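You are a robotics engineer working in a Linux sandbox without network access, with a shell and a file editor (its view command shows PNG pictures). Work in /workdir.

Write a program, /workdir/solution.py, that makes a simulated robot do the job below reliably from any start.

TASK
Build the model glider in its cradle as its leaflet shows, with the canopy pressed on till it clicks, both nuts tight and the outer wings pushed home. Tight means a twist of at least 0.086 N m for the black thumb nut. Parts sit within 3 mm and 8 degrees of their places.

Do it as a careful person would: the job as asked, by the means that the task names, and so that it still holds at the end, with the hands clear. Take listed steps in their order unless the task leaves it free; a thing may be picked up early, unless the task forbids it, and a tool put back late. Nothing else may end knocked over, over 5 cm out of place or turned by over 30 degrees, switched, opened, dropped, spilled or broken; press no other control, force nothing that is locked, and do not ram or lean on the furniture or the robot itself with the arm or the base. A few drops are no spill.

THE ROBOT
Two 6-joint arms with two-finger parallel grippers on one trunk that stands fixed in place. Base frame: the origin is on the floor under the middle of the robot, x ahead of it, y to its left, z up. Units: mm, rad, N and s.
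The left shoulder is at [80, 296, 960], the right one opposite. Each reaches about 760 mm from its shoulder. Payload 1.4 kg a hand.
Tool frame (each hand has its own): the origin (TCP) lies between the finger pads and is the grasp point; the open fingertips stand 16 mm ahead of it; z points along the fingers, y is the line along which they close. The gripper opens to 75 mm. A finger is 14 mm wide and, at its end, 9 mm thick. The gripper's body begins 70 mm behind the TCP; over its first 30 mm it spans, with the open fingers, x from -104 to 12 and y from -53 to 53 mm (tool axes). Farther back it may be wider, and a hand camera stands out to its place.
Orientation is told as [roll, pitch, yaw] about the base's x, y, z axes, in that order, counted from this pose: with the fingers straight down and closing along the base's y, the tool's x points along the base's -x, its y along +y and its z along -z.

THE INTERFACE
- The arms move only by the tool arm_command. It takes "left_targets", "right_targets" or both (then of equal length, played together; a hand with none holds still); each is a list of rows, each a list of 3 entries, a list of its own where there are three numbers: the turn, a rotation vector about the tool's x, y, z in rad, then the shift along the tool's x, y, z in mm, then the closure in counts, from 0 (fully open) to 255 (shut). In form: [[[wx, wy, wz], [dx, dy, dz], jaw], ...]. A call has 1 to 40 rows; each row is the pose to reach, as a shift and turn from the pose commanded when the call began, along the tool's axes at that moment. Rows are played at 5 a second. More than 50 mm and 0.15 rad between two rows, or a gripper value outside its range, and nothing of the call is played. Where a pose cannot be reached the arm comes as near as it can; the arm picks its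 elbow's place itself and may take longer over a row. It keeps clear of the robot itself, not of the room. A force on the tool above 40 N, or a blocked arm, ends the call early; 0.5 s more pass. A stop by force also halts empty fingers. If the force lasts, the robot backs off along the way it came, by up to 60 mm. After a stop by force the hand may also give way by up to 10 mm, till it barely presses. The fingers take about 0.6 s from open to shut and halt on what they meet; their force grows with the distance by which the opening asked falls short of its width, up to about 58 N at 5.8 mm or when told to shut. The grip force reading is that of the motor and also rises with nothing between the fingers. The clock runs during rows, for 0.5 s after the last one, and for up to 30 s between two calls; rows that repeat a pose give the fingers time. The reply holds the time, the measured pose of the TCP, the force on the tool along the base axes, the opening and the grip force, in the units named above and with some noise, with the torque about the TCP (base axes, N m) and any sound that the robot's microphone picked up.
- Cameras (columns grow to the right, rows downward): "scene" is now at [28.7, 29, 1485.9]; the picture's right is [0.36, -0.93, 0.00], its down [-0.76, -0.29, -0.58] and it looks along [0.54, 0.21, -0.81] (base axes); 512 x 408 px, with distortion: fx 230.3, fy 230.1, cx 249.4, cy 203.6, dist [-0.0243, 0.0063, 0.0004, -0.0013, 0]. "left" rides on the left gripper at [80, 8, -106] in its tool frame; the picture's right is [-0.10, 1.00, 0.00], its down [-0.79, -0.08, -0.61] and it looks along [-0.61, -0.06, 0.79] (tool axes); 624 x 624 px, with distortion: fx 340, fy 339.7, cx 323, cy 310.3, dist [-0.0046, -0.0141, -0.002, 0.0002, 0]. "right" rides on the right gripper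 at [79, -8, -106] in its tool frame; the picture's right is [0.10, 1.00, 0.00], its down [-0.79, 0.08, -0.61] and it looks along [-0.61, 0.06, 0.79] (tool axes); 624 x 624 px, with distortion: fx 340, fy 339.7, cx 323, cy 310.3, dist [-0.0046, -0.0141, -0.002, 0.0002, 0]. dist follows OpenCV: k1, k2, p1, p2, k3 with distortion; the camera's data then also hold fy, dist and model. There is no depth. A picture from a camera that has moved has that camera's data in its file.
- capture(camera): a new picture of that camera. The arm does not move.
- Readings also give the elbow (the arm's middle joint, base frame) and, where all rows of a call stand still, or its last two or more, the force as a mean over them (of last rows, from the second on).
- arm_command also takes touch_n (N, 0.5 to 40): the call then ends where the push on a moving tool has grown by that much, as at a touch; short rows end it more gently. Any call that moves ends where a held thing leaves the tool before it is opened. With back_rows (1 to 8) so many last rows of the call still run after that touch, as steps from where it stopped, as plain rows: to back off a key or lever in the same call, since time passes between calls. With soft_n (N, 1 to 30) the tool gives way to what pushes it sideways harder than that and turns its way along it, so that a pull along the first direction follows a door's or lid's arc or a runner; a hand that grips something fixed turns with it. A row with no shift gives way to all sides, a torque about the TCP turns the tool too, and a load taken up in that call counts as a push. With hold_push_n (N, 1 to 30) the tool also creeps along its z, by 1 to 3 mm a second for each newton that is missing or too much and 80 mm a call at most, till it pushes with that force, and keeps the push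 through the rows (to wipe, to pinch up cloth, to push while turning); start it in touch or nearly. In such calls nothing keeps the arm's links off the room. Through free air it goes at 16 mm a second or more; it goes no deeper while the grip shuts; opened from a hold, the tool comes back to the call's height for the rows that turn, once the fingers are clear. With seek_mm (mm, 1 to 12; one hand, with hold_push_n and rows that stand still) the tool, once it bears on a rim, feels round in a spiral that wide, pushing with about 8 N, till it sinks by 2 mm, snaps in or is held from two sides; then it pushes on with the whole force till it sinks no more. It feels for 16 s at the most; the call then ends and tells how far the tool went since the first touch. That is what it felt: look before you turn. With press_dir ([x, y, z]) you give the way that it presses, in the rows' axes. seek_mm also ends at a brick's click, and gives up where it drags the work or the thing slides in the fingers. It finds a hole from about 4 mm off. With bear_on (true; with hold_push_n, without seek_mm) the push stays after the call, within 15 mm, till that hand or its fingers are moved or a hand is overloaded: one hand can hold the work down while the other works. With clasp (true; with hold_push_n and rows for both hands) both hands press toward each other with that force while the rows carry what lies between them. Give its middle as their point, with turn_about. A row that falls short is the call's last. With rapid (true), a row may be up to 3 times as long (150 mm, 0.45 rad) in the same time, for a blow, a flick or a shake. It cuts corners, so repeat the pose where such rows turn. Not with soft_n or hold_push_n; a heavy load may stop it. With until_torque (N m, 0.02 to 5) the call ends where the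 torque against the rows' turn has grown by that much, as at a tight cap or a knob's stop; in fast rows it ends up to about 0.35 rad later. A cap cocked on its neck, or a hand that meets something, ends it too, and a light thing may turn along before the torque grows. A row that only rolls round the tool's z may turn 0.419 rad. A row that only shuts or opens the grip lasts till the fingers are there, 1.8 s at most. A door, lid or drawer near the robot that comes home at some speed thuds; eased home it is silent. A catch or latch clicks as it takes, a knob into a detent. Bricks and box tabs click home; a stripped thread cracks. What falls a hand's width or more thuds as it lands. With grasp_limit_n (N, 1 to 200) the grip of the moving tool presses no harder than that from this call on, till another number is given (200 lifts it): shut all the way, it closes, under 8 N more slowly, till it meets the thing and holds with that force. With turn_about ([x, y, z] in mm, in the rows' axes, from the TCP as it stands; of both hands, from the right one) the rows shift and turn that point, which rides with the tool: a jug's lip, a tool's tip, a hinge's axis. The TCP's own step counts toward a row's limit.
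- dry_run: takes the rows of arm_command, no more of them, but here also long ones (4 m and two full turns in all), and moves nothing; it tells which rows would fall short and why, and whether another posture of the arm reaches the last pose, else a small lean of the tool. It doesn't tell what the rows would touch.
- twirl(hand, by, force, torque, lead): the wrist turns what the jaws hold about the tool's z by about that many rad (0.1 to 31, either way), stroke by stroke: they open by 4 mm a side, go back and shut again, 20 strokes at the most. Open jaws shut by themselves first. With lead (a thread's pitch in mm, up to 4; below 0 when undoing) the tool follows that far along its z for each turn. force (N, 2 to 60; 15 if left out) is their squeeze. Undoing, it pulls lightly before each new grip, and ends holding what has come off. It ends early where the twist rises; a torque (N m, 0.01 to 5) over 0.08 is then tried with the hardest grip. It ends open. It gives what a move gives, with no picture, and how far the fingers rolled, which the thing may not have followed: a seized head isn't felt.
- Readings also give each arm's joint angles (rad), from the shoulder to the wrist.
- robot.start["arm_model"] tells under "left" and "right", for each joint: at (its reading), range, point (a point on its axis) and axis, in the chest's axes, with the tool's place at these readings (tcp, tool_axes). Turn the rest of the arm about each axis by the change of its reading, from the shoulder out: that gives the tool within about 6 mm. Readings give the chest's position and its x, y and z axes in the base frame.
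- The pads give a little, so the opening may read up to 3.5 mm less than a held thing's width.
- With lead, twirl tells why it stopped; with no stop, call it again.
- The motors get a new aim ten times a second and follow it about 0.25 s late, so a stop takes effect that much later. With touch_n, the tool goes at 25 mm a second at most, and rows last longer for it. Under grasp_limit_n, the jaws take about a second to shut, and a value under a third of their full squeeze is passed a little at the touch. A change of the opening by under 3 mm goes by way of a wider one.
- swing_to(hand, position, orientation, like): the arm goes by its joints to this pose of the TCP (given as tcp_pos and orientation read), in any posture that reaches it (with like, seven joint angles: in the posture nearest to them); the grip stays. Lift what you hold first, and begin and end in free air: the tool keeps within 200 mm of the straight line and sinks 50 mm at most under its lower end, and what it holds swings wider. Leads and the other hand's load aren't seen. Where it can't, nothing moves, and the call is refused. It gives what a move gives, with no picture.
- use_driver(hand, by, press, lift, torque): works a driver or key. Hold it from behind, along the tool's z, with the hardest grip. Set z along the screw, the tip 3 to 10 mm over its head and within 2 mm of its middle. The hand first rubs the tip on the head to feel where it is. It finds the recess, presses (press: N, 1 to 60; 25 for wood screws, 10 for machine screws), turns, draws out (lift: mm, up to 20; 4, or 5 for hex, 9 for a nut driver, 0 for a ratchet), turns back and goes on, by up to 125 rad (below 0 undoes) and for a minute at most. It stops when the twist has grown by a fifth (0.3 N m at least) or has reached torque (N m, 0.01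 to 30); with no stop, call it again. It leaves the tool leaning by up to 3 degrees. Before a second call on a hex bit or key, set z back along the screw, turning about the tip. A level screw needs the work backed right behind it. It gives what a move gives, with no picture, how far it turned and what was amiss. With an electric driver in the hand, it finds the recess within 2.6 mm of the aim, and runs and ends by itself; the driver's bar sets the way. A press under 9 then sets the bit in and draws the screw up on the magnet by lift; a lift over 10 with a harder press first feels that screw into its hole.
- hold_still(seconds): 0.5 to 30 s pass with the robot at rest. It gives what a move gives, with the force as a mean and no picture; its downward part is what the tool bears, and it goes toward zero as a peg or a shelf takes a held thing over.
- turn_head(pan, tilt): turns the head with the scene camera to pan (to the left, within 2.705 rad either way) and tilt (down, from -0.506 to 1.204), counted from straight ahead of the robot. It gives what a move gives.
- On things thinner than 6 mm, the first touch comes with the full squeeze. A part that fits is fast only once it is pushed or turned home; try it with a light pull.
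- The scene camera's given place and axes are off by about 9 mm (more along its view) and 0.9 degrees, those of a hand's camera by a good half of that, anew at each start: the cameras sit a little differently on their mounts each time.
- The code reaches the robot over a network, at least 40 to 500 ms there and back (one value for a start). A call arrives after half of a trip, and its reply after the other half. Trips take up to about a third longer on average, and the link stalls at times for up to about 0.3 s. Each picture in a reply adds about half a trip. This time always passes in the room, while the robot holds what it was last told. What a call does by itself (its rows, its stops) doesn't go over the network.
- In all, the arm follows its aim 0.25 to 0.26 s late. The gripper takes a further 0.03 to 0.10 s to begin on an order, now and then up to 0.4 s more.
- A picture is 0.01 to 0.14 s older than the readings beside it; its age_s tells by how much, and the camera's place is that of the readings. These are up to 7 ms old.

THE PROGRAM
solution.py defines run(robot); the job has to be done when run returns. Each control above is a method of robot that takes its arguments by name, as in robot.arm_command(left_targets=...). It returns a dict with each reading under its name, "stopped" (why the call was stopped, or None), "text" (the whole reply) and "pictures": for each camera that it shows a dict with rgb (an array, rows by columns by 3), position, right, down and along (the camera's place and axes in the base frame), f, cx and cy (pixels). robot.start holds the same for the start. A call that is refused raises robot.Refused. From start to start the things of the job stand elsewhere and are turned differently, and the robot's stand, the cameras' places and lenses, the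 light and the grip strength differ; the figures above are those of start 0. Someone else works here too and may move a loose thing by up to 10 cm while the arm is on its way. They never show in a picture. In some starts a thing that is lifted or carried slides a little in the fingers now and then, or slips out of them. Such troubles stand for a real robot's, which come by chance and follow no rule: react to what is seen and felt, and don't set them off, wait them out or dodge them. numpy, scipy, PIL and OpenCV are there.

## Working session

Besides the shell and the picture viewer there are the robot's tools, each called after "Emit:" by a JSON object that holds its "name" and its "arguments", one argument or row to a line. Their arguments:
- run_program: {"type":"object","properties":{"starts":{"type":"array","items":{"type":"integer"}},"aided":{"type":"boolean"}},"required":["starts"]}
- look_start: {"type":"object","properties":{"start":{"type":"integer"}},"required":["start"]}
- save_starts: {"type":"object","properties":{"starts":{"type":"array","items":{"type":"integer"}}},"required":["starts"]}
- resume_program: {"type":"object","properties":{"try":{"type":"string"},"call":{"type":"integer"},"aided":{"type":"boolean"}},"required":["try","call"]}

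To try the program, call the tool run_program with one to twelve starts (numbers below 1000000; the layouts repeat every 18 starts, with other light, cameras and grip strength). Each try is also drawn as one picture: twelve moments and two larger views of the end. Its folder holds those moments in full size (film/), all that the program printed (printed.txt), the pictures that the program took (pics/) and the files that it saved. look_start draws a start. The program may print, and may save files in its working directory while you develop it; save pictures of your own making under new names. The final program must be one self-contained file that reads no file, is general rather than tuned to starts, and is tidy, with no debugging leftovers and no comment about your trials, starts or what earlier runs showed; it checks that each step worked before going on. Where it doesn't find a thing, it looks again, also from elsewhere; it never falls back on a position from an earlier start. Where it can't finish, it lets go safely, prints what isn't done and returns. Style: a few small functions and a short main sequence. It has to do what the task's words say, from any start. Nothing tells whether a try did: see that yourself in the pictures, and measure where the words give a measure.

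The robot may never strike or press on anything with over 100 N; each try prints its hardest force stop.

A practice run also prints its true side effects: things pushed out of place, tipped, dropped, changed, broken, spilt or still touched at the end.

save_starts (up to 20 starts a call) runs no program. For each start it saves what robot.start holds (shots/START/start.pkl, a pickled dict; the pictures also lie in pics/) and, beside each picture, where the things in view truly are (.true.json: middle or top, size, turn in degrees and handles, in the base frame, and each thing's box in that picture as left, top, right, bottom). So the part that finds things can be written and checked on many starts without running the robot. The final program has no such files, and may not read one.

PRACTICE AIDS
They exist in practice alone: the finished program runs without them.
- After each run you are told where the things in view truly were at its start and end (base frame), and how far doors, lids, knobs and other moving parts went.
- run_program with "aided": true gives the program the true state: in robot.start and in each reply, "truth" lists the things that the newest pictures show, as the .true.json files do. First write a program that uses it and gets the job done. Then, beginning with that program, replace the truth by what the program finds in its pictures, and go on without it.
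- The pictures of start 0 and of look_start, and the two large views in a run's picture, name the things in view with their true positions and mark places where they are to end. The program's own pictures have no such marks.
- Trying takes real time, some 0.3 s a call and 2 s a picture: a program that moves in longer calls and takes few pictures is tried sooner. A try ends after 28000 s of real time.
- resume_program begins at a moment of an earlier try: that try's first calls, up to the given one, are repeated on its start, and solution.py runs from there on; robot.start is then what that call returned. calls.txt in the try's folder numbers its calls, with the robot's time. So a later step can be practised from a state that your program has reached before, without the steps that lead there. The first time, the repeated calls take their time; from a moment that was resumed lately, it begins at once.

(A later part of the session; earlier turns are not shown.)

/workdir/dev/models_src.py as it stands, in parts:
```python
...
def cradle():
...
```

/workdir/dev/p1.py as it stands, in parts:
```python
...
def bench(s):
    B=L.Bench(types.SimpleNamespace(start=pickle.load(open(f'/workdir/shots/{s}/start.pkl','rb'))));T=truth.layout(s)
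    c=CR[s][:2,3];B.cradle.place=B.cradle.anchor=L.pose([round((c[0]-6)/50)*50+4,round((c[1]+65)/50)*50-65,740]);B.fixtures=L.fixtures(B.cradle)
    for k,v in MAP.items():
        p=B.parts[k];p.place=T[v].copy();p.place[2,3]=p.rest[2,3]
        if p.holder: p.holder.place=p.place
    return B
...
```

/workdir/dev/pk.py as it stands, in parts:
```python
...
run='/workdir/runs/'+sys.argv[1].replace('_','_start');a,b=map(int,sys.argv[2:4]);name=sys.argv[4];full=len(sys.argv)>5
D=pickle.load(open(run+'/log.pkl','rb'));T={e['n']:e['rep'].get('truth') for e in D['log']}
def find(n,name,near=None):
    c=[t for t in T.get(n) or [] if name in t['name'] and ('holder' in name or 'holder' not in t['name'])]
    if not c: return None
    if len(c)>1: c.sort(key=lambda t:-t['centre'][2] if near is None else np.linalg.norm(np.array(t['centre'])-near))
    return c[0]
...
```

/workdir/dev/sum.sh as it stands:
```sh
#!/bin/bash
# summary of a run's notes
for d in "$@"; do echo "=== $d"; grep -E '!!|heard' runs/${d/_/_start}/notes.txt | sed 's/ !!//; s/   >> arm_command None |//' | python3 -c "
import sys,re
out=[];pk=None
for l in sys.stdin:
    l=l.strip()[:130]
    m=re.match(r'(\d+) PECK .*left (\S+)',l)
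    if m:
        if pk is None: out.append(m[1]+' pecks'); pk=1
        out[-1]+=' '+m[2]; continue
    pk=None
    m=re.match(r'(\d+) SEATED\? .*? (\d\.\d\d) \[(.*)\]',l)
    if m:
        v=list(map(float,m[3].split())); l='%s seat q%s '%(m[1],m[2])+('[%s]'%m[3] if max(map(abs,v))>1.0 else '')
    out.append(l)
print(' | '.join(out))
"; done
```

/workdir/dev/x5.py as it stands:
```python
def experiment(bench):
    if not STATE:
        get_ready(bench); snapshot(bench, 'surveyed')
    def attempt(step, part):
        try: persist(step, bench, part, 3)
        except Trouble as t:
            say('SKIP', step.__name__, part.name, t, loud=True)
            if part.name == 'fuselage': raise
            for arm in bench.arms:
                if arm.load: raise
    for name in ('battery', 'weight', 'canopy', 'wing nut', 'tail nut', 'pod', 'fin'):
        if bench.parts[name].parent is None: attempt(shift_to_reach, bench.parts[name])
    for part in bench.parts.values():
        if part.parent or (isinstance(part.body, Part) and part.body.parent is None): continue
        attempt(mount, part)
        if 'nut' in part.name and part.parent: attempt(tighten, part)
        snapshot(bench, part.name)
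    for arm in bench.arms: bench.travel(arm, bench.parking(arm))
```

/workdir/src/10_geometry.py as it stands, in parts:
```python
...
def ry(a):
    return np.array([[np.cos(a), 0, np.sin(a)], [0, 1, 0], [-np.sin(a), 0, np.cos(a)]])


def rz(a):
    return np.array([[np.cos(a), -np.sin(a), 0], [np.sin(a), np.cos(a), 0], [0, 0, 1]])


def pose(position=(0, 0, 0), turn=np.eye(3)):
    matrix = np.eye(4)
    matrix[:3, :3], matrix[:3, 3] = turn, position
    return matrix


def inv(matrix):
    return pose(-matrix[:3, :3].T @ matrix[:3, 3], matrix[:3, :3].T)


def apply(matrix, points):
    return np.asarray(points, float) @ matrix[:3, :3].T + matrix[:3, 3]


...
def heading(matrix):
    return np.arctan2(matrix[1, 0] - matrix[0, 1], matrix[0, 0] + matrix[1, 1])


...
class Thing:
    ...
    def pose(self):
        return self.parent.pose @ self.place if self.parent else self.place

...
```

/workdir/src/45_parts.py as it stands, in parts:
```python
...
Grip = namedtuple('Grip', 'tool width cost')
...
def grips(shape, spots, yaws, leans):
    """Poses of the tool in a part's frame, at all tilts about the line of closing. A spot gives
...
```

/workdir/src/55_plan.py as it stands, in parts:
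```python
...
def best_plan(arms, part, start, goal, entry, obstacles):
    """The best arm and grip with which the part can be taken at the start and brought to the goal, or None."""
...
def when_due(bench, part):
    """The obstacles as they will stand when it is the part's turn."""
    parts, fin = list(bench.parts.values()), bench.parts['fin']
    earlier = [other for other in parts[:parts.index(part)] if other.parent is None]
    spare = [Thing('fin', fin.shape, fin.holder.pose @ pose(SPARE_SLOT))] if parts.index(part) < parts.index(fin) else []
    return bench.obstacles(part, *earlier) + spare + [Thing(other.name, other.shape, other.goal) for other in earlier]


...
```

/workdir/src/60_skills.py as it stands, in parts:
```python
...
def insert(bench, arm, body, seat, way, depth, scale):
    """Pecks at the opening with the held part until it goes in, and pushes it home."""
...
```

```bash
cd /workdir; export OMP_NUM_THREADS=1
python3 dev/pk.py 021_12 497 535 tailplane 'FIT|shut|TROUB|poise' | cut -c1-175 | sed 's/ F \[[^]]*\]//' | head -32; python3 dev/fits.py 390 021_12:497-548:tailplane 021_0:558-600:tailplane
```

```text
ref [574.0, -70.0, 883.0] -91.0 1
497 FIT cradle q0.70 at [461.0 -62.3 741.1] [-0.3 0.2 -0.5] moved [-0.2 0.5 0.8] [-0.3 0.2 -0.2] T(+3 -114 -122 y-11 t0)
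497 FIT fuselage q0.67 at [466.2 -62.0 770.8] [-0.3 0.3 -0.6] moved [0.5 0.0 -0.1] [0.0 0.1 -0.1] T(+3 -114 -122 y-11 t0)
497 FIT canopy q0.54 at [416.7 -60.8 799.0] [-0.2 -0.8 -0.2] moved [0.2 0.4 -1.8] [0.1 -1.1 0.4] T(+3 -114 -122 y-11 t0)
500 FIT tailplane q0.95 at [581.6 -176.3 757.0] [-0.0 -0.0 -12.0] moved [1.1 3.2 -1.0] [-0.0 0.0 0.2] T(+3 -114 -122 y-11 t0)
502 poise r z782.7 err [-1.9 -1.1 -2.5] rot [0.1 0.4 -0.4] lag [0.2 1.1 -2.1] w44.7 T(+3 -114 -122 y-11 t0)
503 poise r z783.2 err [-0.6 -1.1 -2.1] rot [-0.0 0.1 -0.1] lag [0.1 1.8 -0.8] w44.7 T(+3 -114 -122 y-11 t0)
504 FIT tailplane q0.83 at [581.7 -176.2 757.0] [-0.1 -0.0 -11.9] moved [0.2 0.1 -1.0] [-0.1 -0.0 0.0] T(+3 -114 -122 y-11 t0)
506 poise r z765.9 err [0.0 -3.0 -1.3] rot [-0.1 0.1 -0.2] lag [-1.4 3.0 -2.8] w40.8 T(+3 -114 -122 y-11 t0)
507 poise r z764.9 err [-1.3 -0.3 -2.3] rot [0.0 0.4 -0.1] lag [-0.0 2.4 -0.9] w40.8 T(+3 -114 -122 y-11 t0)
508 poise r z766.2 err [-0.8 -0.5 -1.0] rot [-0.1 0.1 0.0] lag [0.3 2.7 -0.6] w40.8 T(+3 -114 -122 y-11 t0)
509 poise r z766.1 err [-1.3 1.1 -1.2] rot [-0.1 0.3 0.2] lag [1.4 1.5 0.1] w40.8 T(+3 -114 -122 y-11 t0)
510 shut 32.9 r z766.4 err [-0.2 1.5 -0.9] rot [-0.0 -0.3 0.2] lag [0.2 1.2 -0.1] w1.3 T(-1 -102 -94 y-11 t70)
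510 TROUBLE tailplane the fingers missed the tailplane !! T(-1 -102 -94 y-11 t70)
516 FIT tailplane q0.95 at [568.5 -171.7 757.0] [-0.1 0.0 6.5] moved [0.0 0.0 0.0] [0.0 0.0 0.0] T(-9 -107 -122 y+8 t0)
518 FIT tailplane q0.83 at [570.3 -172.3 757.2] [0.0 -0.1 6.2] moved [1.8 -0.6 -0.8] [0.0 -0.0 -0.3] T(-9 -107 -122 y+8 t0)
520 poise r z784.2 err [-1.7 0.6 -2.1] rot [-0.0 0.0 0.2] lag [0.5 -0.4 -2.5] w44.9 T(-9 -107 -122 y+8 t0)
521 poise r z786.2 err [-0.2 0.2 -0.1] rot [0.1 0.2 0.2] lag [0.1 -0.5 -3.0] w44.9 T(-9 -107 -122 y+8 t0)
522 FIT tailplane q0.86 at [570.1 -171.1 756.9] [0.0 0.1 6.4] moved [-0.2 1.3 -1.1] [0.0 0.1 0.1] T(-9 -107 -122 y+8 t0)
524 poise r z766.6 err [-2.0 0.3 -1.4] rot [0.3 0.5 -0.2] lag [1.2 -0.2 -2.7] w41.0 T(-8 -107 -122 y+8 t0)
525 poise r z768.0 err [2.1 -0.9 0.0] rot [-0.1 -0.6 0.0] lag [-1.6 0.8 -3.0] w41.0 T(-8 -107 -122 y+8 t0)
526 poise r z767.0 err [-1.0 -0.9 -1.0] rot [-0.0 0.1 -0.0] lag [-0.0 1.5 -2.1] w41.0 T(-8 -107 -122 y+8 t0)
527 poise r z767.2 err [-0.9 -0.4 -0.8] rot [-0.0 0.1 0.1] lag [0.5 1.7 -1.6] w41.0 T(-8 -107 -122 y+8 t0)
528 shut 32.9 r z767.6 err [-0.4 -0.3 -0.4] rot [0.0 -0.0 0.0] lag [0.0 1.6 -2.0] w30.3 T(-9 -107 -121 y+7 t2)
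531 FIT tailplane q0.94 at [568.0 -169.6 785.7] [1.7 0.0 5.8] moved [0.1 0.2 1.1] [1.7 -0.6 -0.5] T(-11 -106 -93 y+7 t2)
531 FIT tailplane q0.94 at [568.0 -169.6 785.8] [1.9 0.1 5.8] moved [0.0 0.1 1.2] [1.9 -0.5 -0.4] T(-11 -106 -93 y+7 t2)
533 FIT tailplane q0.81 at [578.3 -63.6 851.2] [-0.5 0.2 -0.6] moved [0.2 0.2 0.9] [1.5 -1.3 -0.5] T(-1 +0 -28 y+1 t1)
533 FIT tailplane q0.81 at [578.3 -63.6 851.2] [-0.3 0.1 -0.5] moved [0.2 0.2 0.9] [1.7 -1.3 -0.5] T(-1 +0 -28 y+1 t1)
533 FIT cradle q0.71 at [461.6 -62.4 738.8] [0.2 -0.1 -0.4] moved [0.2 0.3 -1.0] [0.2 -0.1 -0.1] T(-1 +0 -28 y+1 t1)
533 FIT fuselage q0.72 at [466.2 -62.7 768.6] [0.0 -0.2 -0.4] moved [0.0 -0.1 0.1] [-0.2 -0.1 -0.0] T(-1 +0 -28 y+1 t1)
533 TROUBLE tailplane the right arm cannot reach that far !! T(-1 +0 -28 y+1 t1)
```

View /tmp/m1.png

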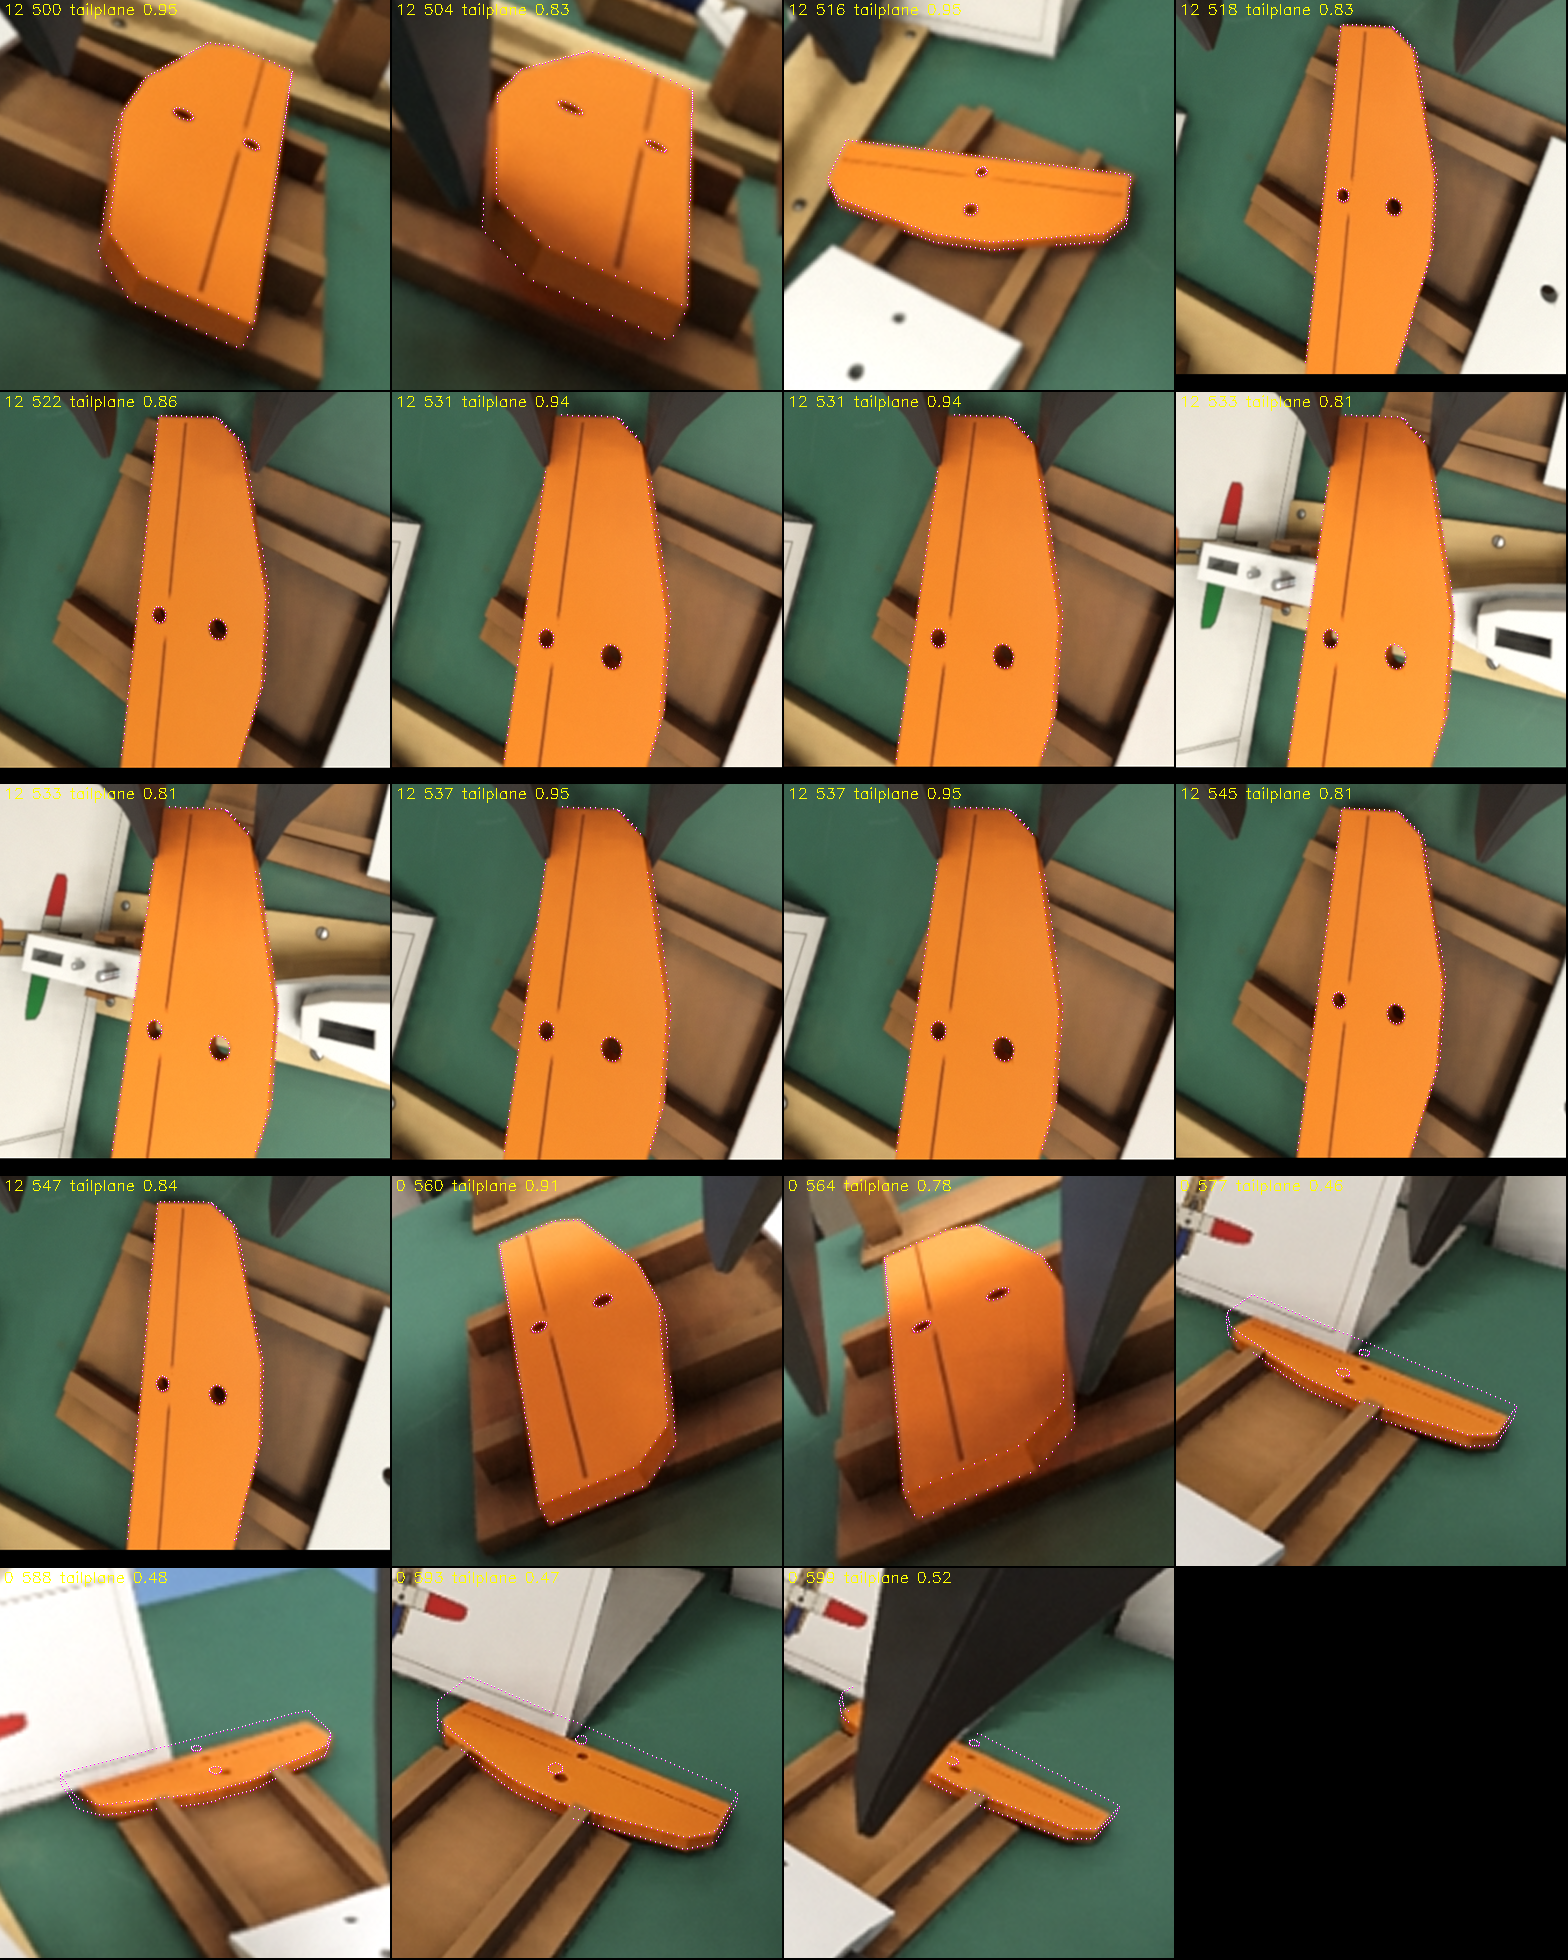

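```bash
cd /workdir; cat dev/truth.py dev/mock.py | cut -c1-260
```

```text
"""true poses (my part frames) from truth lists"""
import json,numpy as np
from kin import *
from scipy.spatial.transform import Rotation as Rot
NAMES={'white fuselage':('fuselage',(-58.0,0,0),9),'brass nose weight':('weight',(0,0,0),0),'yellow flight battery':('battery',(0,0,0),0),'white wing centre':('centre',(0,0,0),0),'orange tailplane':('tailplane',(0,0,0),0),
'grey motor pod':('pod',(-3.6,0,0),0),'blue fin':('fin',(-8.8,0,0),11),'red outer wing':('red',(0,85,0),0),'green outer wing':('green',(0,-85,0),0),'blue canopy':('canopy',(0,0,0),0),'black thumb nut':('nut',(0,0,0),0)}
def convert(things):
    out={}
    for t in things:
        a=rz(np.radians(t['yaw']+90));c=t['centre']
        if t['name'] in NAMES:
            n,off,dz=NAMES[t['name']]
            if n in out: n+='2'
            out[n]=pose([c[0],c[1],t['foot_top_z'][0]+dz],a)@pose(off)
        else: out[t['name']]=pose([c[0],c[1],t['foot_top_z'][0]],a)
    return out
def things(s): return json.load(open(f'/workdir/shots/{s}/pics/000_scene.true.json'))['things']
def layout(s): return convert(things(s))
"""mock.py "layouts": runs the main sequence on a contact-free, picture-free mock robot"""
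import sys,time,pickle,types,traceback; sys.path.insert(0,'/workdir/dev')
import p1,numpy as np
from scipy.spatial.transform import Rotation as R
L=p1.L;L.fmt=lambda v,n=1:'['+' '.join('%.*f'%(n,x) for x in v)+']'
OUT=[]
def say(*a,loud=False):
    if a[0] in('TROUBLE','SKIP','STOPOVER') : OUT.append(' '.join(map(str,a[:4 if a[0]=='STOPOVER' else 9])))
    if a[0]=='PLAN' and float(a[3])>3.5: OUT.append(' '.join(map(str,a[1:])))
    if a[0]=='stroke': OUT.append('st %s%s'%a[1:3])
L.say=say;L.fit=lambda *a,**k:1.0;L.STATE=1
def look(s):
    s.picture=copy.copy(PIC);s.picture.camera=s.pose@s.mount;return s.picture
import copy;PIC=L.Picture(pickle.load(open("/workdir/shots/0/start.pkl","rb"))["pictures"]["left"],np.eye(4));PIC.cover=lambda t:None;PIC.free[400:]=0;L.Arm.look=look

L.advance=lambda arm,goal,*a:arm.line_to(goal);L.FRICTION*=0
_take=L.grasp
def take(b,p,a,g): b.robot.w=g.width-1;_take(b,p,a,g);b.robot.w=16.5
L.grasp=take
class Fake:
    def __init__(s,B): s.B=B;s.cmd={a.name:a.shoulder@L.forward(a.joints) for a in B.arms};s.w=16.5;s.rows=s.calls=s.turn=0
    def arm_command(s,rapid=False,until_torque=None,**k):
        (key,rows),=k.items();h=key.split('_')[0];arm=s.B.arms[h=='right'];T0=prev=s.cmd[h];s.calls+=1;s.rows+=len(rows);stop=None
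        for w,d,j in rows:
            T=T0@L.from_step(np.r_[d,w]);st=L.to_step(L.inv(prev)@T);f=3 if rapid else 1
            assert np.linalg.norm(st[:3])<50*f and np.linalg.norm(st[3:])<.15*f,'row too long'
            if L.leeway(L.inverse(L.inv(arm.shoulder)@T))<0: OUT.append('LIMIT')
            prev=T
            if until_torque:
                s.turn+=1
                if s.turn%60>56: stop='torque grew';break
        s.cmd[h]=T
        return {'text':'','stopped':stop,h+'_tcp_pos':T[:3,3],h+'_orientation':R.from_matrix(T[:3,:3]@L.DOWN).as_euler('xyz'),h+'_width':s.w if j==255 else 75*(1-j/255),h+'_wrist_force':[0]*3,h+'_ft_torque':[0]*3}
exec(open(sys.argv[2] if len(sys.argv)>2 else '/workdir/dev/x5.py').read(),vars(L))
for s in eval(sys.argv[1]):
    B=p1.bench(s);B.robot=F=Fake(B);OUT.clear();t0=time.time()
    for a in B.arms: a.robot=F
    B.survey=lambda w:(_ for _ in ()).throw(L.Trouble('survey'))
    try: L.experiment(B)
    except Exception: OUT.append(traceback.format_exc()[-600:])
    print(s,'%.0fs %d calls'%(time.time()-t0,F.calls),' | '.join(OUT),flush=True)
```

```bash
cd /workdir; export OMP_NUM_THREADS=1; cat dev/p1.py | cut -c1-240; cat > /tmp/t1.py <<'E'
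import sys; sys.path.insert(0,'/workdir/dev')
import p1,numpy as np
L=p1.L
for s in eval(sys.argv[1]):
    B=p1.bench(s);out='%2d cr(%d,%d)'%(s,*B.cradle.pose[:2,3])
    for name,rear,spans,stud in(('tailplane',21,(15,28,42),-7.2),('wing centre',28,(20,33),-10.1)):
        p=B.parts[name];out+=' | %s at(%d,%d,%d)'%(name[:4],*p.pose[:2,3],np.degrees(L.heading(p.pose)))
        obs=L.when_due(B,p)
        for leans in((0,),(0,6,12)):
            p.grips=L.grips(p.shape,[(rear,side*y,-3,y/40) for y in spans for side in(1,-1)],L.ALONG,leans)
            pk=L.best_plan(B.arms,p,p.lying,p.lying,L.LIFT,obs)
            out+='  L%d pick %s:'%(leans[-1],'%.1f'%pk.cost if pk else '-')
            for a in (0,10,-10,20,-20,30,-30,45,-45):
                goal=p.goal@L.pose((stud,0,6.4*(a!=0)),L.rz(np.radians(a)))@L.pose((-stud,0,0))
                pl=L.best_plan(B.arms,p,p.lying,goal,p.entry,obs)
                if pl and pl.cost<4: out+=' %d°%s%.1f'%(a,pl.arm.name[0],pl.cost);break
    print(out,flush=True)
E
(python3 /tmp/t1.py "range(0,9)" > /tmp/o1 2>&1 &  python3 /tmp/t1.py "range(9,18)" > /tmp/o2 2>&1; wait); cat /tmp/o1 /tmp/o2
```

```text
import sys,time,pickle; sys.path.insert(0,'/workdir/dev')
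import lib,truth,numpy as np,types
L=lib.load(99);CR=pickle.load(open('/workdir/dev/cr.pkl','rb'))
MAP={'fuselage':'fuselage','battery':'battery','weight':'weight','canopy':'canopy','tailplane':'tailplane','wing centre':'centre','wing nut':'nut','tail nut':'nut2','fin':'fin','pod':'pod','green wing':'green','red wing':'red'}
def bench(s):
    B=L.Bench(types.SimpleNamespace(start=pickle.load(open(f'/workdir/shots/{s}/start.pkl','rb'))));T=truth.layout(s)
    c=CR[s][:2,3];B.cradle.place=B.cradle.anchor=L.pose([round((c[0]-6)/50)*50+4,round((c[1]+65)/50)*50-65,740]);B.fixtures=L.fixtures(B.cradle)
    for k,v in MAP.items():
        p=B.parts[k];p.place=T[v].copy();p.place[2,3]=p.rest[2,3]
        if p.holder: p.holder.place=p.place
    return B
def desc(P,part):
    if not P: return 'NONE'
    T=P.goal@P.grip.tool;G=P.grip.tool;lean=np.arcsin(abs(G[2,1]))
    return '%s%.1f t%.0f'%(P.arm.name[0],P.cost,np.degrees(np.arcsin(-G[2,0]/np.cos(lean))))+(' @%.0f l%.0f'%(L.apply(G,[0,0,11])[1],np.degrees(lean)) if part.name in('tailplane','wing centre') else '')
if __name__=='__main__':
  for s in eval(sys.argv[1]):
    B=bench(s);o=[];t0=time.time()
    for k,p in B.parts.items():
        P=L.plan_stopover(B,p)
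        if P: o.append('*%s>(%d,%d,%d) %s'%(k[:6],*P.goal[:2,3],np.degrees(L.heading(P.goal)),desc(P,p)));p.place=P.goal
    t1=time.time()
    for k,p in B.parts.items():
        P=L.best_plan(B.arms,p,p.pose,p.goal,p.entry,B.obstacles(p))
        if not P or P.cost>2.8 or k in('tailplane',): o.append(k[:6]+':'+desc(P,p))
        p.put(p.goal,p.body)
    print(s,'%.0f+%.0fs'%(t1-t0,time.time()-t1),' | '.join(o),flush=True)
 0 cr(454,135) | tail at(607,-18,-3)  L0 pick -:  L12 pick 7.3: | wing at(520,-14,-3)  L0 pick 4.3: -30°r3.8  L12 pick 4.3: -30°r3.8
 1 cr(454,85) | tail at(583,-94,-9)  L0 pick 3.2: -45°r3.6  L12 pick 3.2: -45°r3.6 | wing at(497,-81,-9)  L0 pick 4.2: -10°r3.7  L12 pick 4.2: -10°r3.7
 2 cr(454,-65) | tail at(571,-220,3)  L0 pick 2.9: -30°r4.0  L12 pick 2.9: -30°r4.0 | wing at(484,-225,3)  L0 pick 4.4: 10°r3.8  L12 pick 4.4: 10°r3.8
 3 cr(454,35) | tail at(597,-149,-26)  L0 pick 2.8: -30°r3.9  L12 pick 2.8: -30°r3.9 | wing at(519,-110,-26)  L0 pick 4.2: 10°r3.9  L12 pick 4.2: 10°r3.9
 4 cr(404,35) | tail at(537,-130,-9)  L0 pick 2.4: -10°r3.6  L12 pick 2.4: -10°r3.6 | wing at(451,-117,-9)  L0 pick 4.2: 10°r3.7  L12 pick 4.2: 10°r3.7
 5 cr(404,85) | tail at(527,-45,34)  L0 pick 5.8:  L12 pick 3.6: 30°l3.9 | wing at(454,-93,34)  L0 pick 4.2: 10°l3.5  L12 pick 4.2: 10°l3.5
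 6 cr(404,135) | tail at(553,-33,-21)  L0 pick 2.9:  L12 pick 2.9: | wing at(472,-1,-21)  L0 pick 4.4: 10°l3.7  L12 pick 4.4: 10°l3.7
 7 cr(454,35) | tail at(575,-64,4)  L0 pick 3.9: -30°r3.7  L12 pick 3.9: -30°r3.7 | wing at(488,-71,4)  L0 pick 4.2: 10°l3.8  L12 pick 4.2: 10°l3.8
 8 cr(454,35) | tail at(564,-73,14)  L0 pick 4.0: 30°l3.6  L12 pick 4.0: 30°l3.6 | wing at(480,-95,14)  L0 pick 4.3: -10°r3.5  L12 pick 4.3: -10°r3.5
 9 cr(404,-15) | tail at(541,-173,-33)  L0 pick 2.5: -10°r3.5  L12 pick 2.5: -10°r3.5 | wing at(468,-125,-33)  L0 pick 4.4: 10°r3.5  L12 pick 4.4: 10°r3.5
10 cr(404,135) | tail at(516,25,17)  L0 pick 2.5: 10°l3.0  L12 pick 2.5: 10°l3.0 | wing at(433,0,17)  L0 pick 4.5: 10°l3.7  L12 pick 4.5: 10°l3.7
11 cr(404,-15) | tail at(532,-162,-25)  L0 pick 2.5: -10°r3.8  L12 pick 2.5: -10°r3.8 | wing at(453,-125,-25)  L0 pick 4.4: 10°r3.5  L12 pick 4.4: 10°r3.5
12 cr(454,-65) | tail at(577,-184,-12)  L0 pick 2.7: -30°r3.4  L12 pick 2.7: -30°r3.4 | wing at(492,-166,-12)  L0 pick 4.3: 10°r3.7  L12 pick 4.3: 10°r3.7
13 cr(404,-15) | tail at(556,-159,31)  L0 pick 2.7:  L12 pick 2.7: | wing at(481,-203,31)  L0 pick 4.3: 45°r3.6  L12 pick 4.3: 45°r3.6
14 cr(354,-65) | tail at(464,-216,-14)  L0 pick 2.4: 0°r3.0  L12 pick 2.4: 0°r3.0 | wing at(380,-193,-14)  L0 pick 4.5: 10°r3.5  L12 pick 4.5: 10°r3.5
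15 cr(354,-15) | tail at(511,-175,3)  L0 pick 2.3: 0°r3.3  L12 pick 2.3: 0°r3.3 | wing at(424,-180,3)  L0 pick 4.3: 10°r3.6  L12 pick 4.3: 10°r3.6
16 cr(354,-15) | tail at(475,-209,-35)  L0 pick 2.2: 0°r3.2  L12 pick 2.2: 0°r3.2 | wing at(403,-159,-35)  L0 pick 4.3: 10°r3.6  L12 pick 4.3: 10°r3.6
17 cr(454,-65) | tail at(566,-187,11)  L0 pick 2.9:  L12 pick 2.9: | wing at(481,-203,11)  L0 pick 4.6: 10°r3.8  L12 pick 4.6: 10°r3.8
```

```bash
cd /workdir; export OMP_NUM_THREADS=1; cat > /tmp/t2.py <<'E'
import sys; sys.path.insert(0,'/workdir/dev')
import p1,numpy as np
L=p1.L
B=p1.bench(0);G={}
def mk(p,y,floor,s,lean):
    k=(p.name,y,floor,s,lean)
    if k not in G:
        G[k]=[]
        for yaw in L.ALONG:
            for tilt in np.radians(np.arange(-45,66,5)):
                turn=L.rz(np.radians(s))@L.ry(-np.radians(lean))@L.rz(yaw)@L.ry(-tilt)@L.DOWN
                h=floor+5*np.cos(tilt)+6*abs(np.sin(tilt))+p.shape.high[0]*np.sin(np.radians(lean))*-1
                tool=L.pose((0,y,h),turn)@L.pose((0,0,-11))
                side,across,depth=L.apply(L.inv(tool),p.shape.probes).T
                held=across[(side<6)&(side>-6.6-.87*(16-depth))&(depth<16)&(depth>-15)]
                G[k].append(L.Grip(tool@L.pose((0,(held.min()+held.max())/2,0)),np.ptp(held),tilt**2))
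    return G[k]
for s in eval(sys.argv[1]):
    B=p1.bench(s);out='%2d cr(%d,%d)'%(s,*B.cradle.pose[:2,3])
    for name,opts in(('tailplane',((0,0.7),(15,-3),(42,-3))),('wing centre',((0,0.7),(20,-3)))):
        p=B.parts[name];out+=' | %s'%name[:4];obs=L.when_due(B,p)
        for y,floor in opts:
            out+='  y%d:'%y
            for sk,lean in ((0,0),(10,0),(20,0),(30,0),(30,8),(40,0),(40,8)):
                p.grips=[g for side in{y,-y} for k in {sk,-sk} for g in mk(p,side,floor,k,lean)]
                pl=L.best_plan(B.arms,p,p.lying,p.goal,p.entry,obs)
                if pl and pl.cost<4.5: out+=' %d/%d %s%.1f'%(sk,lean,pl.arm.name[0],pl.cost);break
            else: out+=' -       '
    print(out,flush=True)
E
(python3 /tmp/t2.py "range(0,9)" > /tmp/o1 2>&1 &  python3 /tmp/t2.py "range(9,18)" > /tmp/o2 2>&1; wait); cat /tmp/o1 /tmp/o2 | cut -c1-200
```

```text
 0 cr(454,135) | tail  y0: -         y15: -         y42: 40/0 l3.9 | wing  y0: 30/0 r3.6  y20: -       
 1 cr(454,85) | tail  y0: -         y15: -         y42: -        | wing  y0: 30/0 r3.5  y20: 0/0 r4.1
 2 cr(454,-65) | tail  y0: 20/0 r3.7  y15: 40/0 r3.9  y42: 40/0 r3.3 | wing  y0: 20/0 r4.3  y20: 0/0 r3.9
 3 cr(454,35) | tail  y0: 30/0 r3.6  y15: 40/0 r4.1  y42: 40/0 r4.2 | wing  y0: 30/0 r3.5  y20: 0/0 r3.9
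 4 cr(404,35) | tail  y0: 10/0 r3.7  y15: 10/0 r4.3  y42: 10/0 r4.0 | wing  y0: 20/0 r3.5  y20: 0/0 r3.8
 5 cr(404,85) | tail  y0: 20/0 r3.8  y15: 40/0 l3.7  y42: 40/0 l3.1 | wing  y0: 20/0 l3.6  y20: 0/0 l3.8
 6 cr(404,135) | tail  y0: 30/0 r3.5  y15: 40/0 r4.0  y42: 30/8 l4.0 | wing  y0: 20/0 r4.1  y20: 0/0 r3.9
 7 cr(454,35) | tail  y0: 30/0 r3.3  y15: 40/0 r4.2  y42: 40/0 r4.0 | wing  y0: 20/0 r4.3  y20: 0/0 l3.9
 8 cr(454,35) | tail  y0: 30/0 r3.4  y15: 40/0 r4.3  y42: 40/0 r3.9 | wing  y0: 30/0 r3.5  y20: 0/0 r3.9
 9 cr(404,-15) | tail  y0: 10/0 r3.3  y15: 40/0 r3.4  y42: 10/0 r4.1 | wing  y0: 20/0 r3.4  y20: 0/0 r3.8
10 cr(404,135) | tail  y0: 30/8 l3.4  y15: 40/0 l4.2  y42: 30/8 l4.0 | wing  y0: 30/0 r3.4  y20: 0/0 r4.0
11 cr(404,-15) | tail  y0: 10/0 r3.3  y15: 40/0 r3.4  y42: 10/0 r4.0 | wing  y0: 20/0 r3.4  y20: 0/0 r3.9
12 cr(454,-65) | tail  y0: 30/0 r3.0  y15: 40/0 r3.8  y42: 40/0 r3.3 | wing  y0: 20/0 r3.8  y20: 0/0 r3.9
13 cr(404,-15) | tail  y0: 20/0 r3.5  y15: 40/0 r3.4  y42: 30/8 r3.5 | wing  y0: 30/0 r3.5  y20: -       
14 cr(354,-65) | tail  y0: 0/0 r2.3  y15: 0/0 r2.6  y42: 0/0 r2.6 | wing  y0: 20/0 r3.5  y20: 0/0 r3.9
15 cr(354,-15) | tail  y0: 0/0 r2.4  y15: 0/0 r2.9  y42: 0/0 r2.7 | wing  y0: 20/0 r3.7  y20: 0/0 r3.8
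16 cr(354,-15) | tail  y0: 0/0 r2.4  y15: 0/0 r2.8  y42: 0/0 r2.6 | wing  y0: 20/0 r3.4  y20: 0/0 r3.8
17 cr(454,-65) | tail  y0: 20/0 r3.8  y15: 40/0 r3.7  y42: 40/0 r3.4 | wing  y0: 30/0 r3.4  y20: 0/0 r4.1
```

```bash
cd /workdir; export OMP_NUM_THREADS=1; python3 dev/pk.py 021_5 497 609 nut | cut -c1-110; python3 dev/pk.py 021_3 694 958 nut | cut -c1-110 | head -12;  python3 dev/pk.py 021_0 908 1099 'blue fin' | cut -c1-110 | head -14; python3 dev/pk.py 021_12 1204 1313 'pod' | cut -c1-110;  python3 dev/pk.py 021_0 75 349 'blue fin' | cut -c1-110 | head -12
```

```text
ref [431.0, 80.0, 831.0] -150.0 0
526 poise T(+0 +0 +0 y+0 t0) end T(+0 +0 +0 y+0 t0) adv 2.3 5.4 err [0.5 -0.9 2.3] [-0.0 -0.0 -0.0] left 3.0
534 poise T(-1 +0 +0 y+0 t0) end T(-1 +0 +0 y+0 t0) adv 3.6 5.6 err [0.8 -0.3 3.6] [-0.0 -0.0 -0.0] left 3.7
541 poise T(-1 +0 +0 y+0 t0) end T(-1 +0 +0 y+0 t0) adv 7.0 5.3 err [2.2 -1.7 7.0] [0.5 0.3 0.0] left 7.5
551 poise T(-1 +0 +0 y+0 t0) end T(-1 +0 +0 y+0 t0) adv 2.8 4.5 err [1.6 -1.2 2.8] [-0.0 -0.6 -0.0] left 3.5
558 poise T(-1 +0 +0 y+0 t0) end T(-1 +0 +0 y+0 t0) adv 7.4 6.4 err [0.5 -0.5 7.4] [-0.8 0.6 0.0] left 7.6
568 poise T(-1 +0 +0 y+0 t0) end T(-1 +0 +0 y+0 t0) adv 2.8 4.9 err [1.5 -0.8 2.7] [1.4 -0.2 0.0] left 3.2
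577 poise T(-1 +0 +0 y+0 t0) end T(+0 +0 +0 y+0 t0) adv 2.5 5.2 err [2.1 -2.3 2.4] [-1.2 -0.5 -0.0] left 3.1
584 poise T(+0 +0 +0 y+0 t0) end T(+0 +0 +0 y+0 t0) adv 6.5 5.3 err [2.5 0.6 6.5] [0.3 1.1 0.0] left 7.1
603 poise T(+0 +0 +0 y+0 t0) end T(+0 +0 +0 y+0 t1) adv -1.2 4.7 err [1.8 1.2 -1.1] [-0.0 0.0 0.0] left -0.5
ref [480.0, 30.0, 831.0] -169.0 0
721 poise T(+0 +0 +0 y+0 t0) end T(+0 +0 +0 y+0 t0) adv 3.6 5.2 err [-0.0 -0.7 3.6] [-0.0 0.0 -0.0] left 3.9
729 poise T(+0 +0 +0 y+0 t0) end T(+0 +0 +0 y+0 t0) adv 4.7 5.3 err [0.8 0.1 4.7] [-0.0 0.0 -0.0] left 5.0
736 poise T(+0 +0 +0 y+0 t0) end T(+0 +0 +0 y+0 t0) adv 4.4 5.3 err [0.2 -0.5 4.4] [0.6 0.0 -0.0] left 4.4
743 poise T(+0 +0 +0 y+0 t0) end T(+0 +0 +0 y+0 t0) adv 5.2 3.8 err [0.1 -0.5 5.3] [-0.3 -0.6 0.0] left 5.1
751 poise T(+0 +0 +0 y+0 t0) end T(+0 +0 +0 y+0 t0) adv 4.5 5.4 err [1.0 -0.8 4.5] [-0.4 0.9 -0.0] left 4.4
760 poise T(+0 +0 +0 y+0 t0) end T(+0 +0 +0 y+0 t0) adv 4.6 5.7 err [2.4 -0.0 4.5] [1.1 -0.8 0.0] left 4.6
769 poise T(+0 +0 +0 y+0 t0) end T(+0 +0 +0 y+0 t0) adv 4.2 6.3 err [1.0 -1.0 4.2] [-1.4 0.1 0.0] left 4.0
777 poise T(+0 +0 +0 y+0 t0) end T(+0 +0 +0 y+0 t0) adv 4.6 5.7 err [2.2 -0.7 4.6] [0.8 0.8 -0.0] left 4.6
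792 poise T(+0 +0 +0 y+0 t0) end T(+0 +0 +0 y+0 t0) adv 4.2 6.0 err [1.5 -0.7 4.2] [-0.0 0.0 -0.0] left 4.3
799 poise T(+0 +0 +0 y+0 t0) end T(+0 +0 +0 y+0 t0) adv 8.0 5.8 err [0.7 -0.3 8.0] [-0.0 0.0 -0.0] left 8.4
809 poise T(+0 +0 +0 y+0 t0) end T(+0 +0 +0 y+0 t0) adv 4.7 6.0 err [2.3 0.2 4.7] [0.8 -0.5 0.0] left 4.6
ref [688.0, 130.0, 824.0] -90.0 0
935 poise T(-4 +0 +16 y+0 t0) end T(-3 +0 +12 y+0 t0) adv 10.1 3.9 err [0.9 -0.6 10.1] [-0.0 -0.0 0.0] left 10
942 poise T(-6 +0 +17 y+0 t1) end T(-3 +0 +17 y+0 t0) adv 16.7 7.0 err [1.6 0.6 16.7] [-0.0 -0.0 0.0] left 15.
950 poise T(-5 +1 +20 y+0 t1) end T(-4 +0 +16 y+0 t0) adv 13.7 4.0 err [0.3 0.1 13.7] [0.5 0.3 -0.0] left 14.2
962 poise T(-1 -1 +27 y+0 t0) end T(-3 +0 +11 y+0 t0) adv 9.7 5.7 err [1.0 -0.9 9.7] [0.0 -0.6 -0.0] left 10.2
969 poise T(-5 +0 +17 y+0 t0) end T(-5 +1 +15 y+0 t1) adv 13.6 4.5 err [-0.2 -1.7 13.6] [-0.9 0.6 0.0] left 13
976 poise T(-3 +0 +19 y+0 t1) end T(-1 +0 +17 y+0 t0) adv 15.9 4.1 err [1.5 0.1 15.9] [1.4 -0.1 -0.0] left 17.
984 poise T(-5 +1 +21 y+0 t0) end T(-6 +1 +12 y+0 t0) adv 10.7 4.3 err [-0.6 -1.3 10.7] [-1.2 -0.6 0.0] left 1
991 poise T(-5 +1 +14 y+0 t1) end T(-3 +0 +14 y+0 t0) adv 12.0 5.1 err [1.2 -0.6 12.0] [0.2 1.1 0.0] left 12.5
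1006 poise T(-5 +1 +11 y+0 t2) end T(-1 +0 +12 y+0 t1) adv 10.8 7.4 err [1.9 -0.8 10.8] [-0.0 0.0 0.0] left 11
1013 poise T(-2 +0 +18 y+0 t1) end T(-2 +2 +15 y+0 t1) adv 14.9 3.5 err [0.3 -0.5 14.9] [-0.0 0.0 0.0] left 14
1020 poise T(-2 +0 +19 y+0 t2) end T(-1 +0 +16 y+0 t1) adv 15.4 3.5 err [1.4 0.5 15.4] [0.9 -0.1 -0.0] left 14
1027 poise T(-4 +1 +21 y+0 t2) end T(-2 +1 +21 y+0 t1) adv 18.9 4.9 err [1.6 -0.0 18.9] [-1.0 -0.5 0.0] left 1
1035 poise T(-3 +1 +25 y+0 t2) end T(-1 +0 +9 y+0 t1) adv 6.9 4.0 err [2.0 -0.8 6.8] [0.2 1.0 -0.0] left 7.0
ref [539.0, -70.0, 831.0] -91.0 0
1231 poise T(+1 -1 +16 y+1 t0) end T(+1 -1 +13 y+1 t0) adv 12.3 6.2 err [0.7 0.2 12.3] [-0.0 -0.0 0.0] left 10
1237 poise T(+0 -1 +16 y+2 t1) end T(+3 -1 +14 y+1 t2) adv 12.2 6.2 err [1.7 1.4 12.2] [-0.0 -0.0 0.0] left 11
1245 poise T(+2 -1 +19 y+1 t1) end T(+3 +0 +14 y+1 t1) adv 12.1 4.0 err [2.9 -0.0 12.1] [0.4 0.4 -0.0] left 11
1253 poise T(+1 -1 +19 y+1 t1) end T(+3 -1 +14 y+0 t2) adv 12.3 4.1 err [2.6 -0.6 12.3] [0.1 -0.6 0.0] left 11
1261 poise T(-1 -1 +17 y+2 t1) end T(+1 -1 +13 y+2 t1) adv 10.9 4.6 err [0.9 -0.1 10.9] [-0.9 0.5 0.0] left 10
1268 poise T(+2 -1 +15 y+1 t1) end T(+3 +0 +14 y+1 t1) adv 12.2 4.6 err [1.0 0.4 12.2] [1.4 0.0 -0.0] left 11.
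1277 poise T(+0 -1 +19 y+2 t1) end T(+1 -1 +13 y+1 t1) adv 11.3 5.7 err [1.9 -0.3 11.3] [-1.2 -0.7 0.0] left 1
1284 poise T(+2 -1 +16 y+0 t1) end T(+1 -1 +13 y+0 t1) adv 11.6 3.6 err [0.6 -0.7 11.6] [0.2 1.1 -0.0] left 10
1307 poise T(+0 +0 +16 y+0 t1) end T(+0 +0 +0 y+0 t1) adv -1.7 7.8 err [0.5 -0.2 -1.7] [-0.0 0.0 0.0] left -2.
ref [639.0, 198.0, 782.0] -72.0 0
102 poise T(-20 +78 +12 y-1 t1) end T(-18 +78 +11 y-1 t1) adv 11.5 5.6 err [1.1 -0.6 11.5] [-0.0 -0.0 0.0] lef
108 poise T(-19 +78 +16 y-1 t1) end T(-16 +78 +15 y-1 t1) adv 15.2 5.2 err [2.7 -0.4 15.2] [-0.0 -0.0 0.0] lef
114 poise T(-19 +78 +21 y-1 t1) end T(-17 +77 +20 y-1 t1) adv 20.5 5.6 err [1.3 -0.6 20.5] [0.4 0.4 0.0] left 
121 poise T(-19 +78 +24 y-1 t1) end T(-19 +78 +10 y-1 t1) adv 10.3 4.1 err [-0.2 0.0 10.3] [0.2 -0.6 -0.0] lef
125 poise T(-20 +76 +13 y-4 t1) end T(-18 +76 +12 y-4 t0) adv 12.0 4.1 err [2.2 -2.3 12.0] [-1.0 0.4 0.0] left
130 poise T(-17 +80 +15 y-1 t1) end T(-15 +79 +12 y-1 t1) adv 11.5 5.0 err [2.4 0.1 11.5] [1.4 0.2 -0.0] left 
138 poise T(-21 +78 +17 y-1 t1) end T(-19 +77 +12 y-1 t1) adv 12.4 3.7 err [1.1 -0.3 12.4] [-1.1 -0.9 0.0] lef
143 poise T(-19 +78 +16 y-1 t1) end T(-14 +78 +12 y-1 t1) adv 12.0 4.3 err [4.4 0.1 12.0] [0.0 1.1 0.0] left 1
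157 poise T(-21 +80 +11 y+0 t1) end T(-17 +79 +12 y+0 t1) adv 12.4 5.8 err [3.4 -0.9 12.4] [-0.0 0.0 -0.0] lef
163 poise T(-20 +78 +17 y-3 t0) end T(-18 +78 +16 y-3 t1) adv 16.9 5.4 err [2.8 0.2 16.9] [-0.0 0.0 -0.0] left
173 poise T(-20 +79 +21 y+0 t0) end T(-19 +79 +11 y+0 t0) adv 12.6 4.8 err [0.8 -1.1 12.6] [0.9 0.2 -0.0] left
```

```bash
cd /workdir; export OMP_NUM_THREADS=1; sed -i "s/-t\['centre'\]\[2\] if near is None/-t['centre'][0]*(1 if NUT=='tail nut' else -1)+1000*(t['centre'][2]<790) if near is None/; s/^D=pickle.load/NUT=name;name='nut' if 'nut' in name else name\nD=pickle.load/" dev/pk.py; python3 dev/pk.py 021_5 497 609 'tail nut' | cut -c1-110; python3 dev/pk.py 021_3 694 958 'tail nut' | cut -c1-110 | sed -n '1,8p;24,27p';  python3 dev/pk.py 021_12 774 820 'wing nut' | cut -c1-110; python3 dev/pk.py 021_14 311 354 'wing nut' | cut -c1-110
```

```text
ref [587.0, 80.0, 818.0] -3.0 0
526 poise T(-2 +0 +4 y-4 t2) end T(-1 -1 +3 y-4 t2) adv 2.3 5.4 err [0.5 -0.9 2.3] [-0.0 -0.0 -0.0] left 3.0
534 poise T(-2 +0 +7 y-4 t2) end T(-1 -1 +4 y-4 t2) adv 3.6 5.6 err [0.8 -0.3 3.6] [-0.0 -0.0 -0.0] left 3.7
541 poise T(-1 -1 +9 y-4 t2) end T(+1 -2 +8 y-4 t2) adv 7.0 5.3 err [2.2 -1.7 7.0] [0.5 0.3 0.0] left 7.5
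551 poise T(-1 -1 +14 y-3 t2) end T(+0 -2 +4 y-3 t2) adv 2.8 4.5 err [1.6 -1.2 2.8] [-0.0 -0.6 -0.0] left 3.5
558 poise T(-4 +0 +7 y-3 t2) end T(-2 -1 +8 y-3 t2) adv 7.4 6.4 err [0.5 -0.5 7.4] [-0.8 0.6 0.0] left 7.6
568 poise T(+0 -2 +14 y-3 t2) end T(+1 -2 +4 y-3 t2) adv 2.8 4.9 err [1.5 -0.8 2.7] [1.4 -0.2 0.0] left 3.2
577 poise T(-2 -2 +10 y-3 t2) end T(+0 -3 +4 y-3 t3) adv 2.5 5.2 err [2.1 -2.3 2.4] [-1.2 -0.5 -0.0] left 3.1
584 poise T(-3 +0 +8 y-3 t2) end T(+1 -1 +7 y-3 t2) adv 6.5 5.3 err [2.5 0.6 6.5] [0.3 1.1 0.0] left 7.1
603 poise T(+2 -1 +7 y+0 t3) end T(+0 +0 +0 y+0 t1) adv -1.2 4.7 err [1.8 1.2 -1.1] [-0.0 0.0 0.0] left -0.5
ref [636.0, 30.0, 818.0] -95.0 0
721 poise T(+4 -2 +4 y+4 t2) end T(+5 -3 +4 y+4 t2) adv 3.6 5.2 err [-0.0 -0.7 3.6] [-0.0 0.0 -0.0] left 3.9
729 poise T(+5 -4 +7 y+4 t2) end T(+5 -4 +4 y+4 t2) adv 4.7 5.3 err [0.8 0.1 4.7] [-0.0 0.0 -0.0] left 5.0
736 poise T(+3 -3 +5 y+4 t1) end T(+5 -4 +4 y+3 t2) adv 4.4 5.3 err [0.2 -0.5 4.4] [0.6 0.0 -0.0] left 4.4
743 poise T(+3 -3 +7 y+4 t1) end T(+4 -3 +4 y+4 t2) adv 5.2 3.8 err [0.1 -0.5 5.3] [-0.3 -0.6 0.0] left 5.1
751 poise T(+3 -3 +7 y+4 t2) end T(+5 -4 +4 y+3 t2) adv 4.5 5.4 err [1.0 -0.8 4.5] [-0.4 0.9 -0.0] left 4.4
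760 poise T(+7 -5 +10 y+3 t2) end T(+8 -5 +4 y+3 t2) adv 4.6 5.7 err [2.4 -0.0 4.5] [1.1 -0.8 0.0] left 4.6
769 poise T(+4 -3 +9 y+3 t2) end T(+4 -3 +4 y+3 t2) adv 4.2 6.3 err [1.0 -1.0 4.2] [-1.4 0.1 0.0] left 4.0
901 poise T(+6 -3 +10 y+1 t2) end T(+6 -3 +3 y+1 t2) adv 3.4 4.8 err [1.0 -0.9 3.4] [0.6 1.7 -0.0] left 3.5
906 poise T(+7 -3 +8 y+2 t2) end T(+8 -5 +3 y+1 t2) adv 3.4 4.0 err [1.6 -1.9 3.4] [1.3 -2.2 0.0] left 3.5
952 poise T(-2 +1 +6 y+0 t1) end T(-1 +0 +0 y-1 t0) adv -0.1 5.3 err [-0.0 -1.2 -0.1] [-0.0 0.0 -0.0] left 0.8
ref [481.0, -70.0, 836.0] -101.0 0
799 poise T(-1 +0 +5 y-3 t1) end T(+2 -2 +3 y-3 t1) adv 3.6 4.7 err [2.1 -2.5 3.6] [-0.0 0.0 0.0] left 2.9
807 poise T(+0 +0 +9 y-3 t1) end T(+0 -1 +4 y-3 t1) adv 4.5 4.3 err [0.4 -0.3 4.5] [-0.0 0.0 0.0] left 3.9
814 poise T(+0 -1 +10 y-1 t1) end T(+0 -1 +0 y+0 t0) adv -0.1 5.6 err [0.1 0.3 -0.1] [0.5 -0.2 -0.0] left -0.3
ref [379.0, -70.0, 836.0] 72.0 0
335 poise T(-1 +2 +5 y+3 t2) end T(+1 -1 +4 y+3 t3) adv 2.2 4.6 err [1.5 -1.2 2.2] [-0.0 0.0 -0.0] left 2.7
342 poise T(-1 +1 +8 y+1 t4) end T(-1 +0 +3 y+1 t4) adv 2.0 4.0 err [-0.4 -0.4 2.0] [-0.0 0.0 -0.0] left 2.1
348 poise T(+0 +0 +8 y+1 t4) end T(+0 -1 +1 y+1 t5) adv -0.6 5.1 err [0.8 -1.0 -0.6] [0.4 -0.4 0.0] left -0.5
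```

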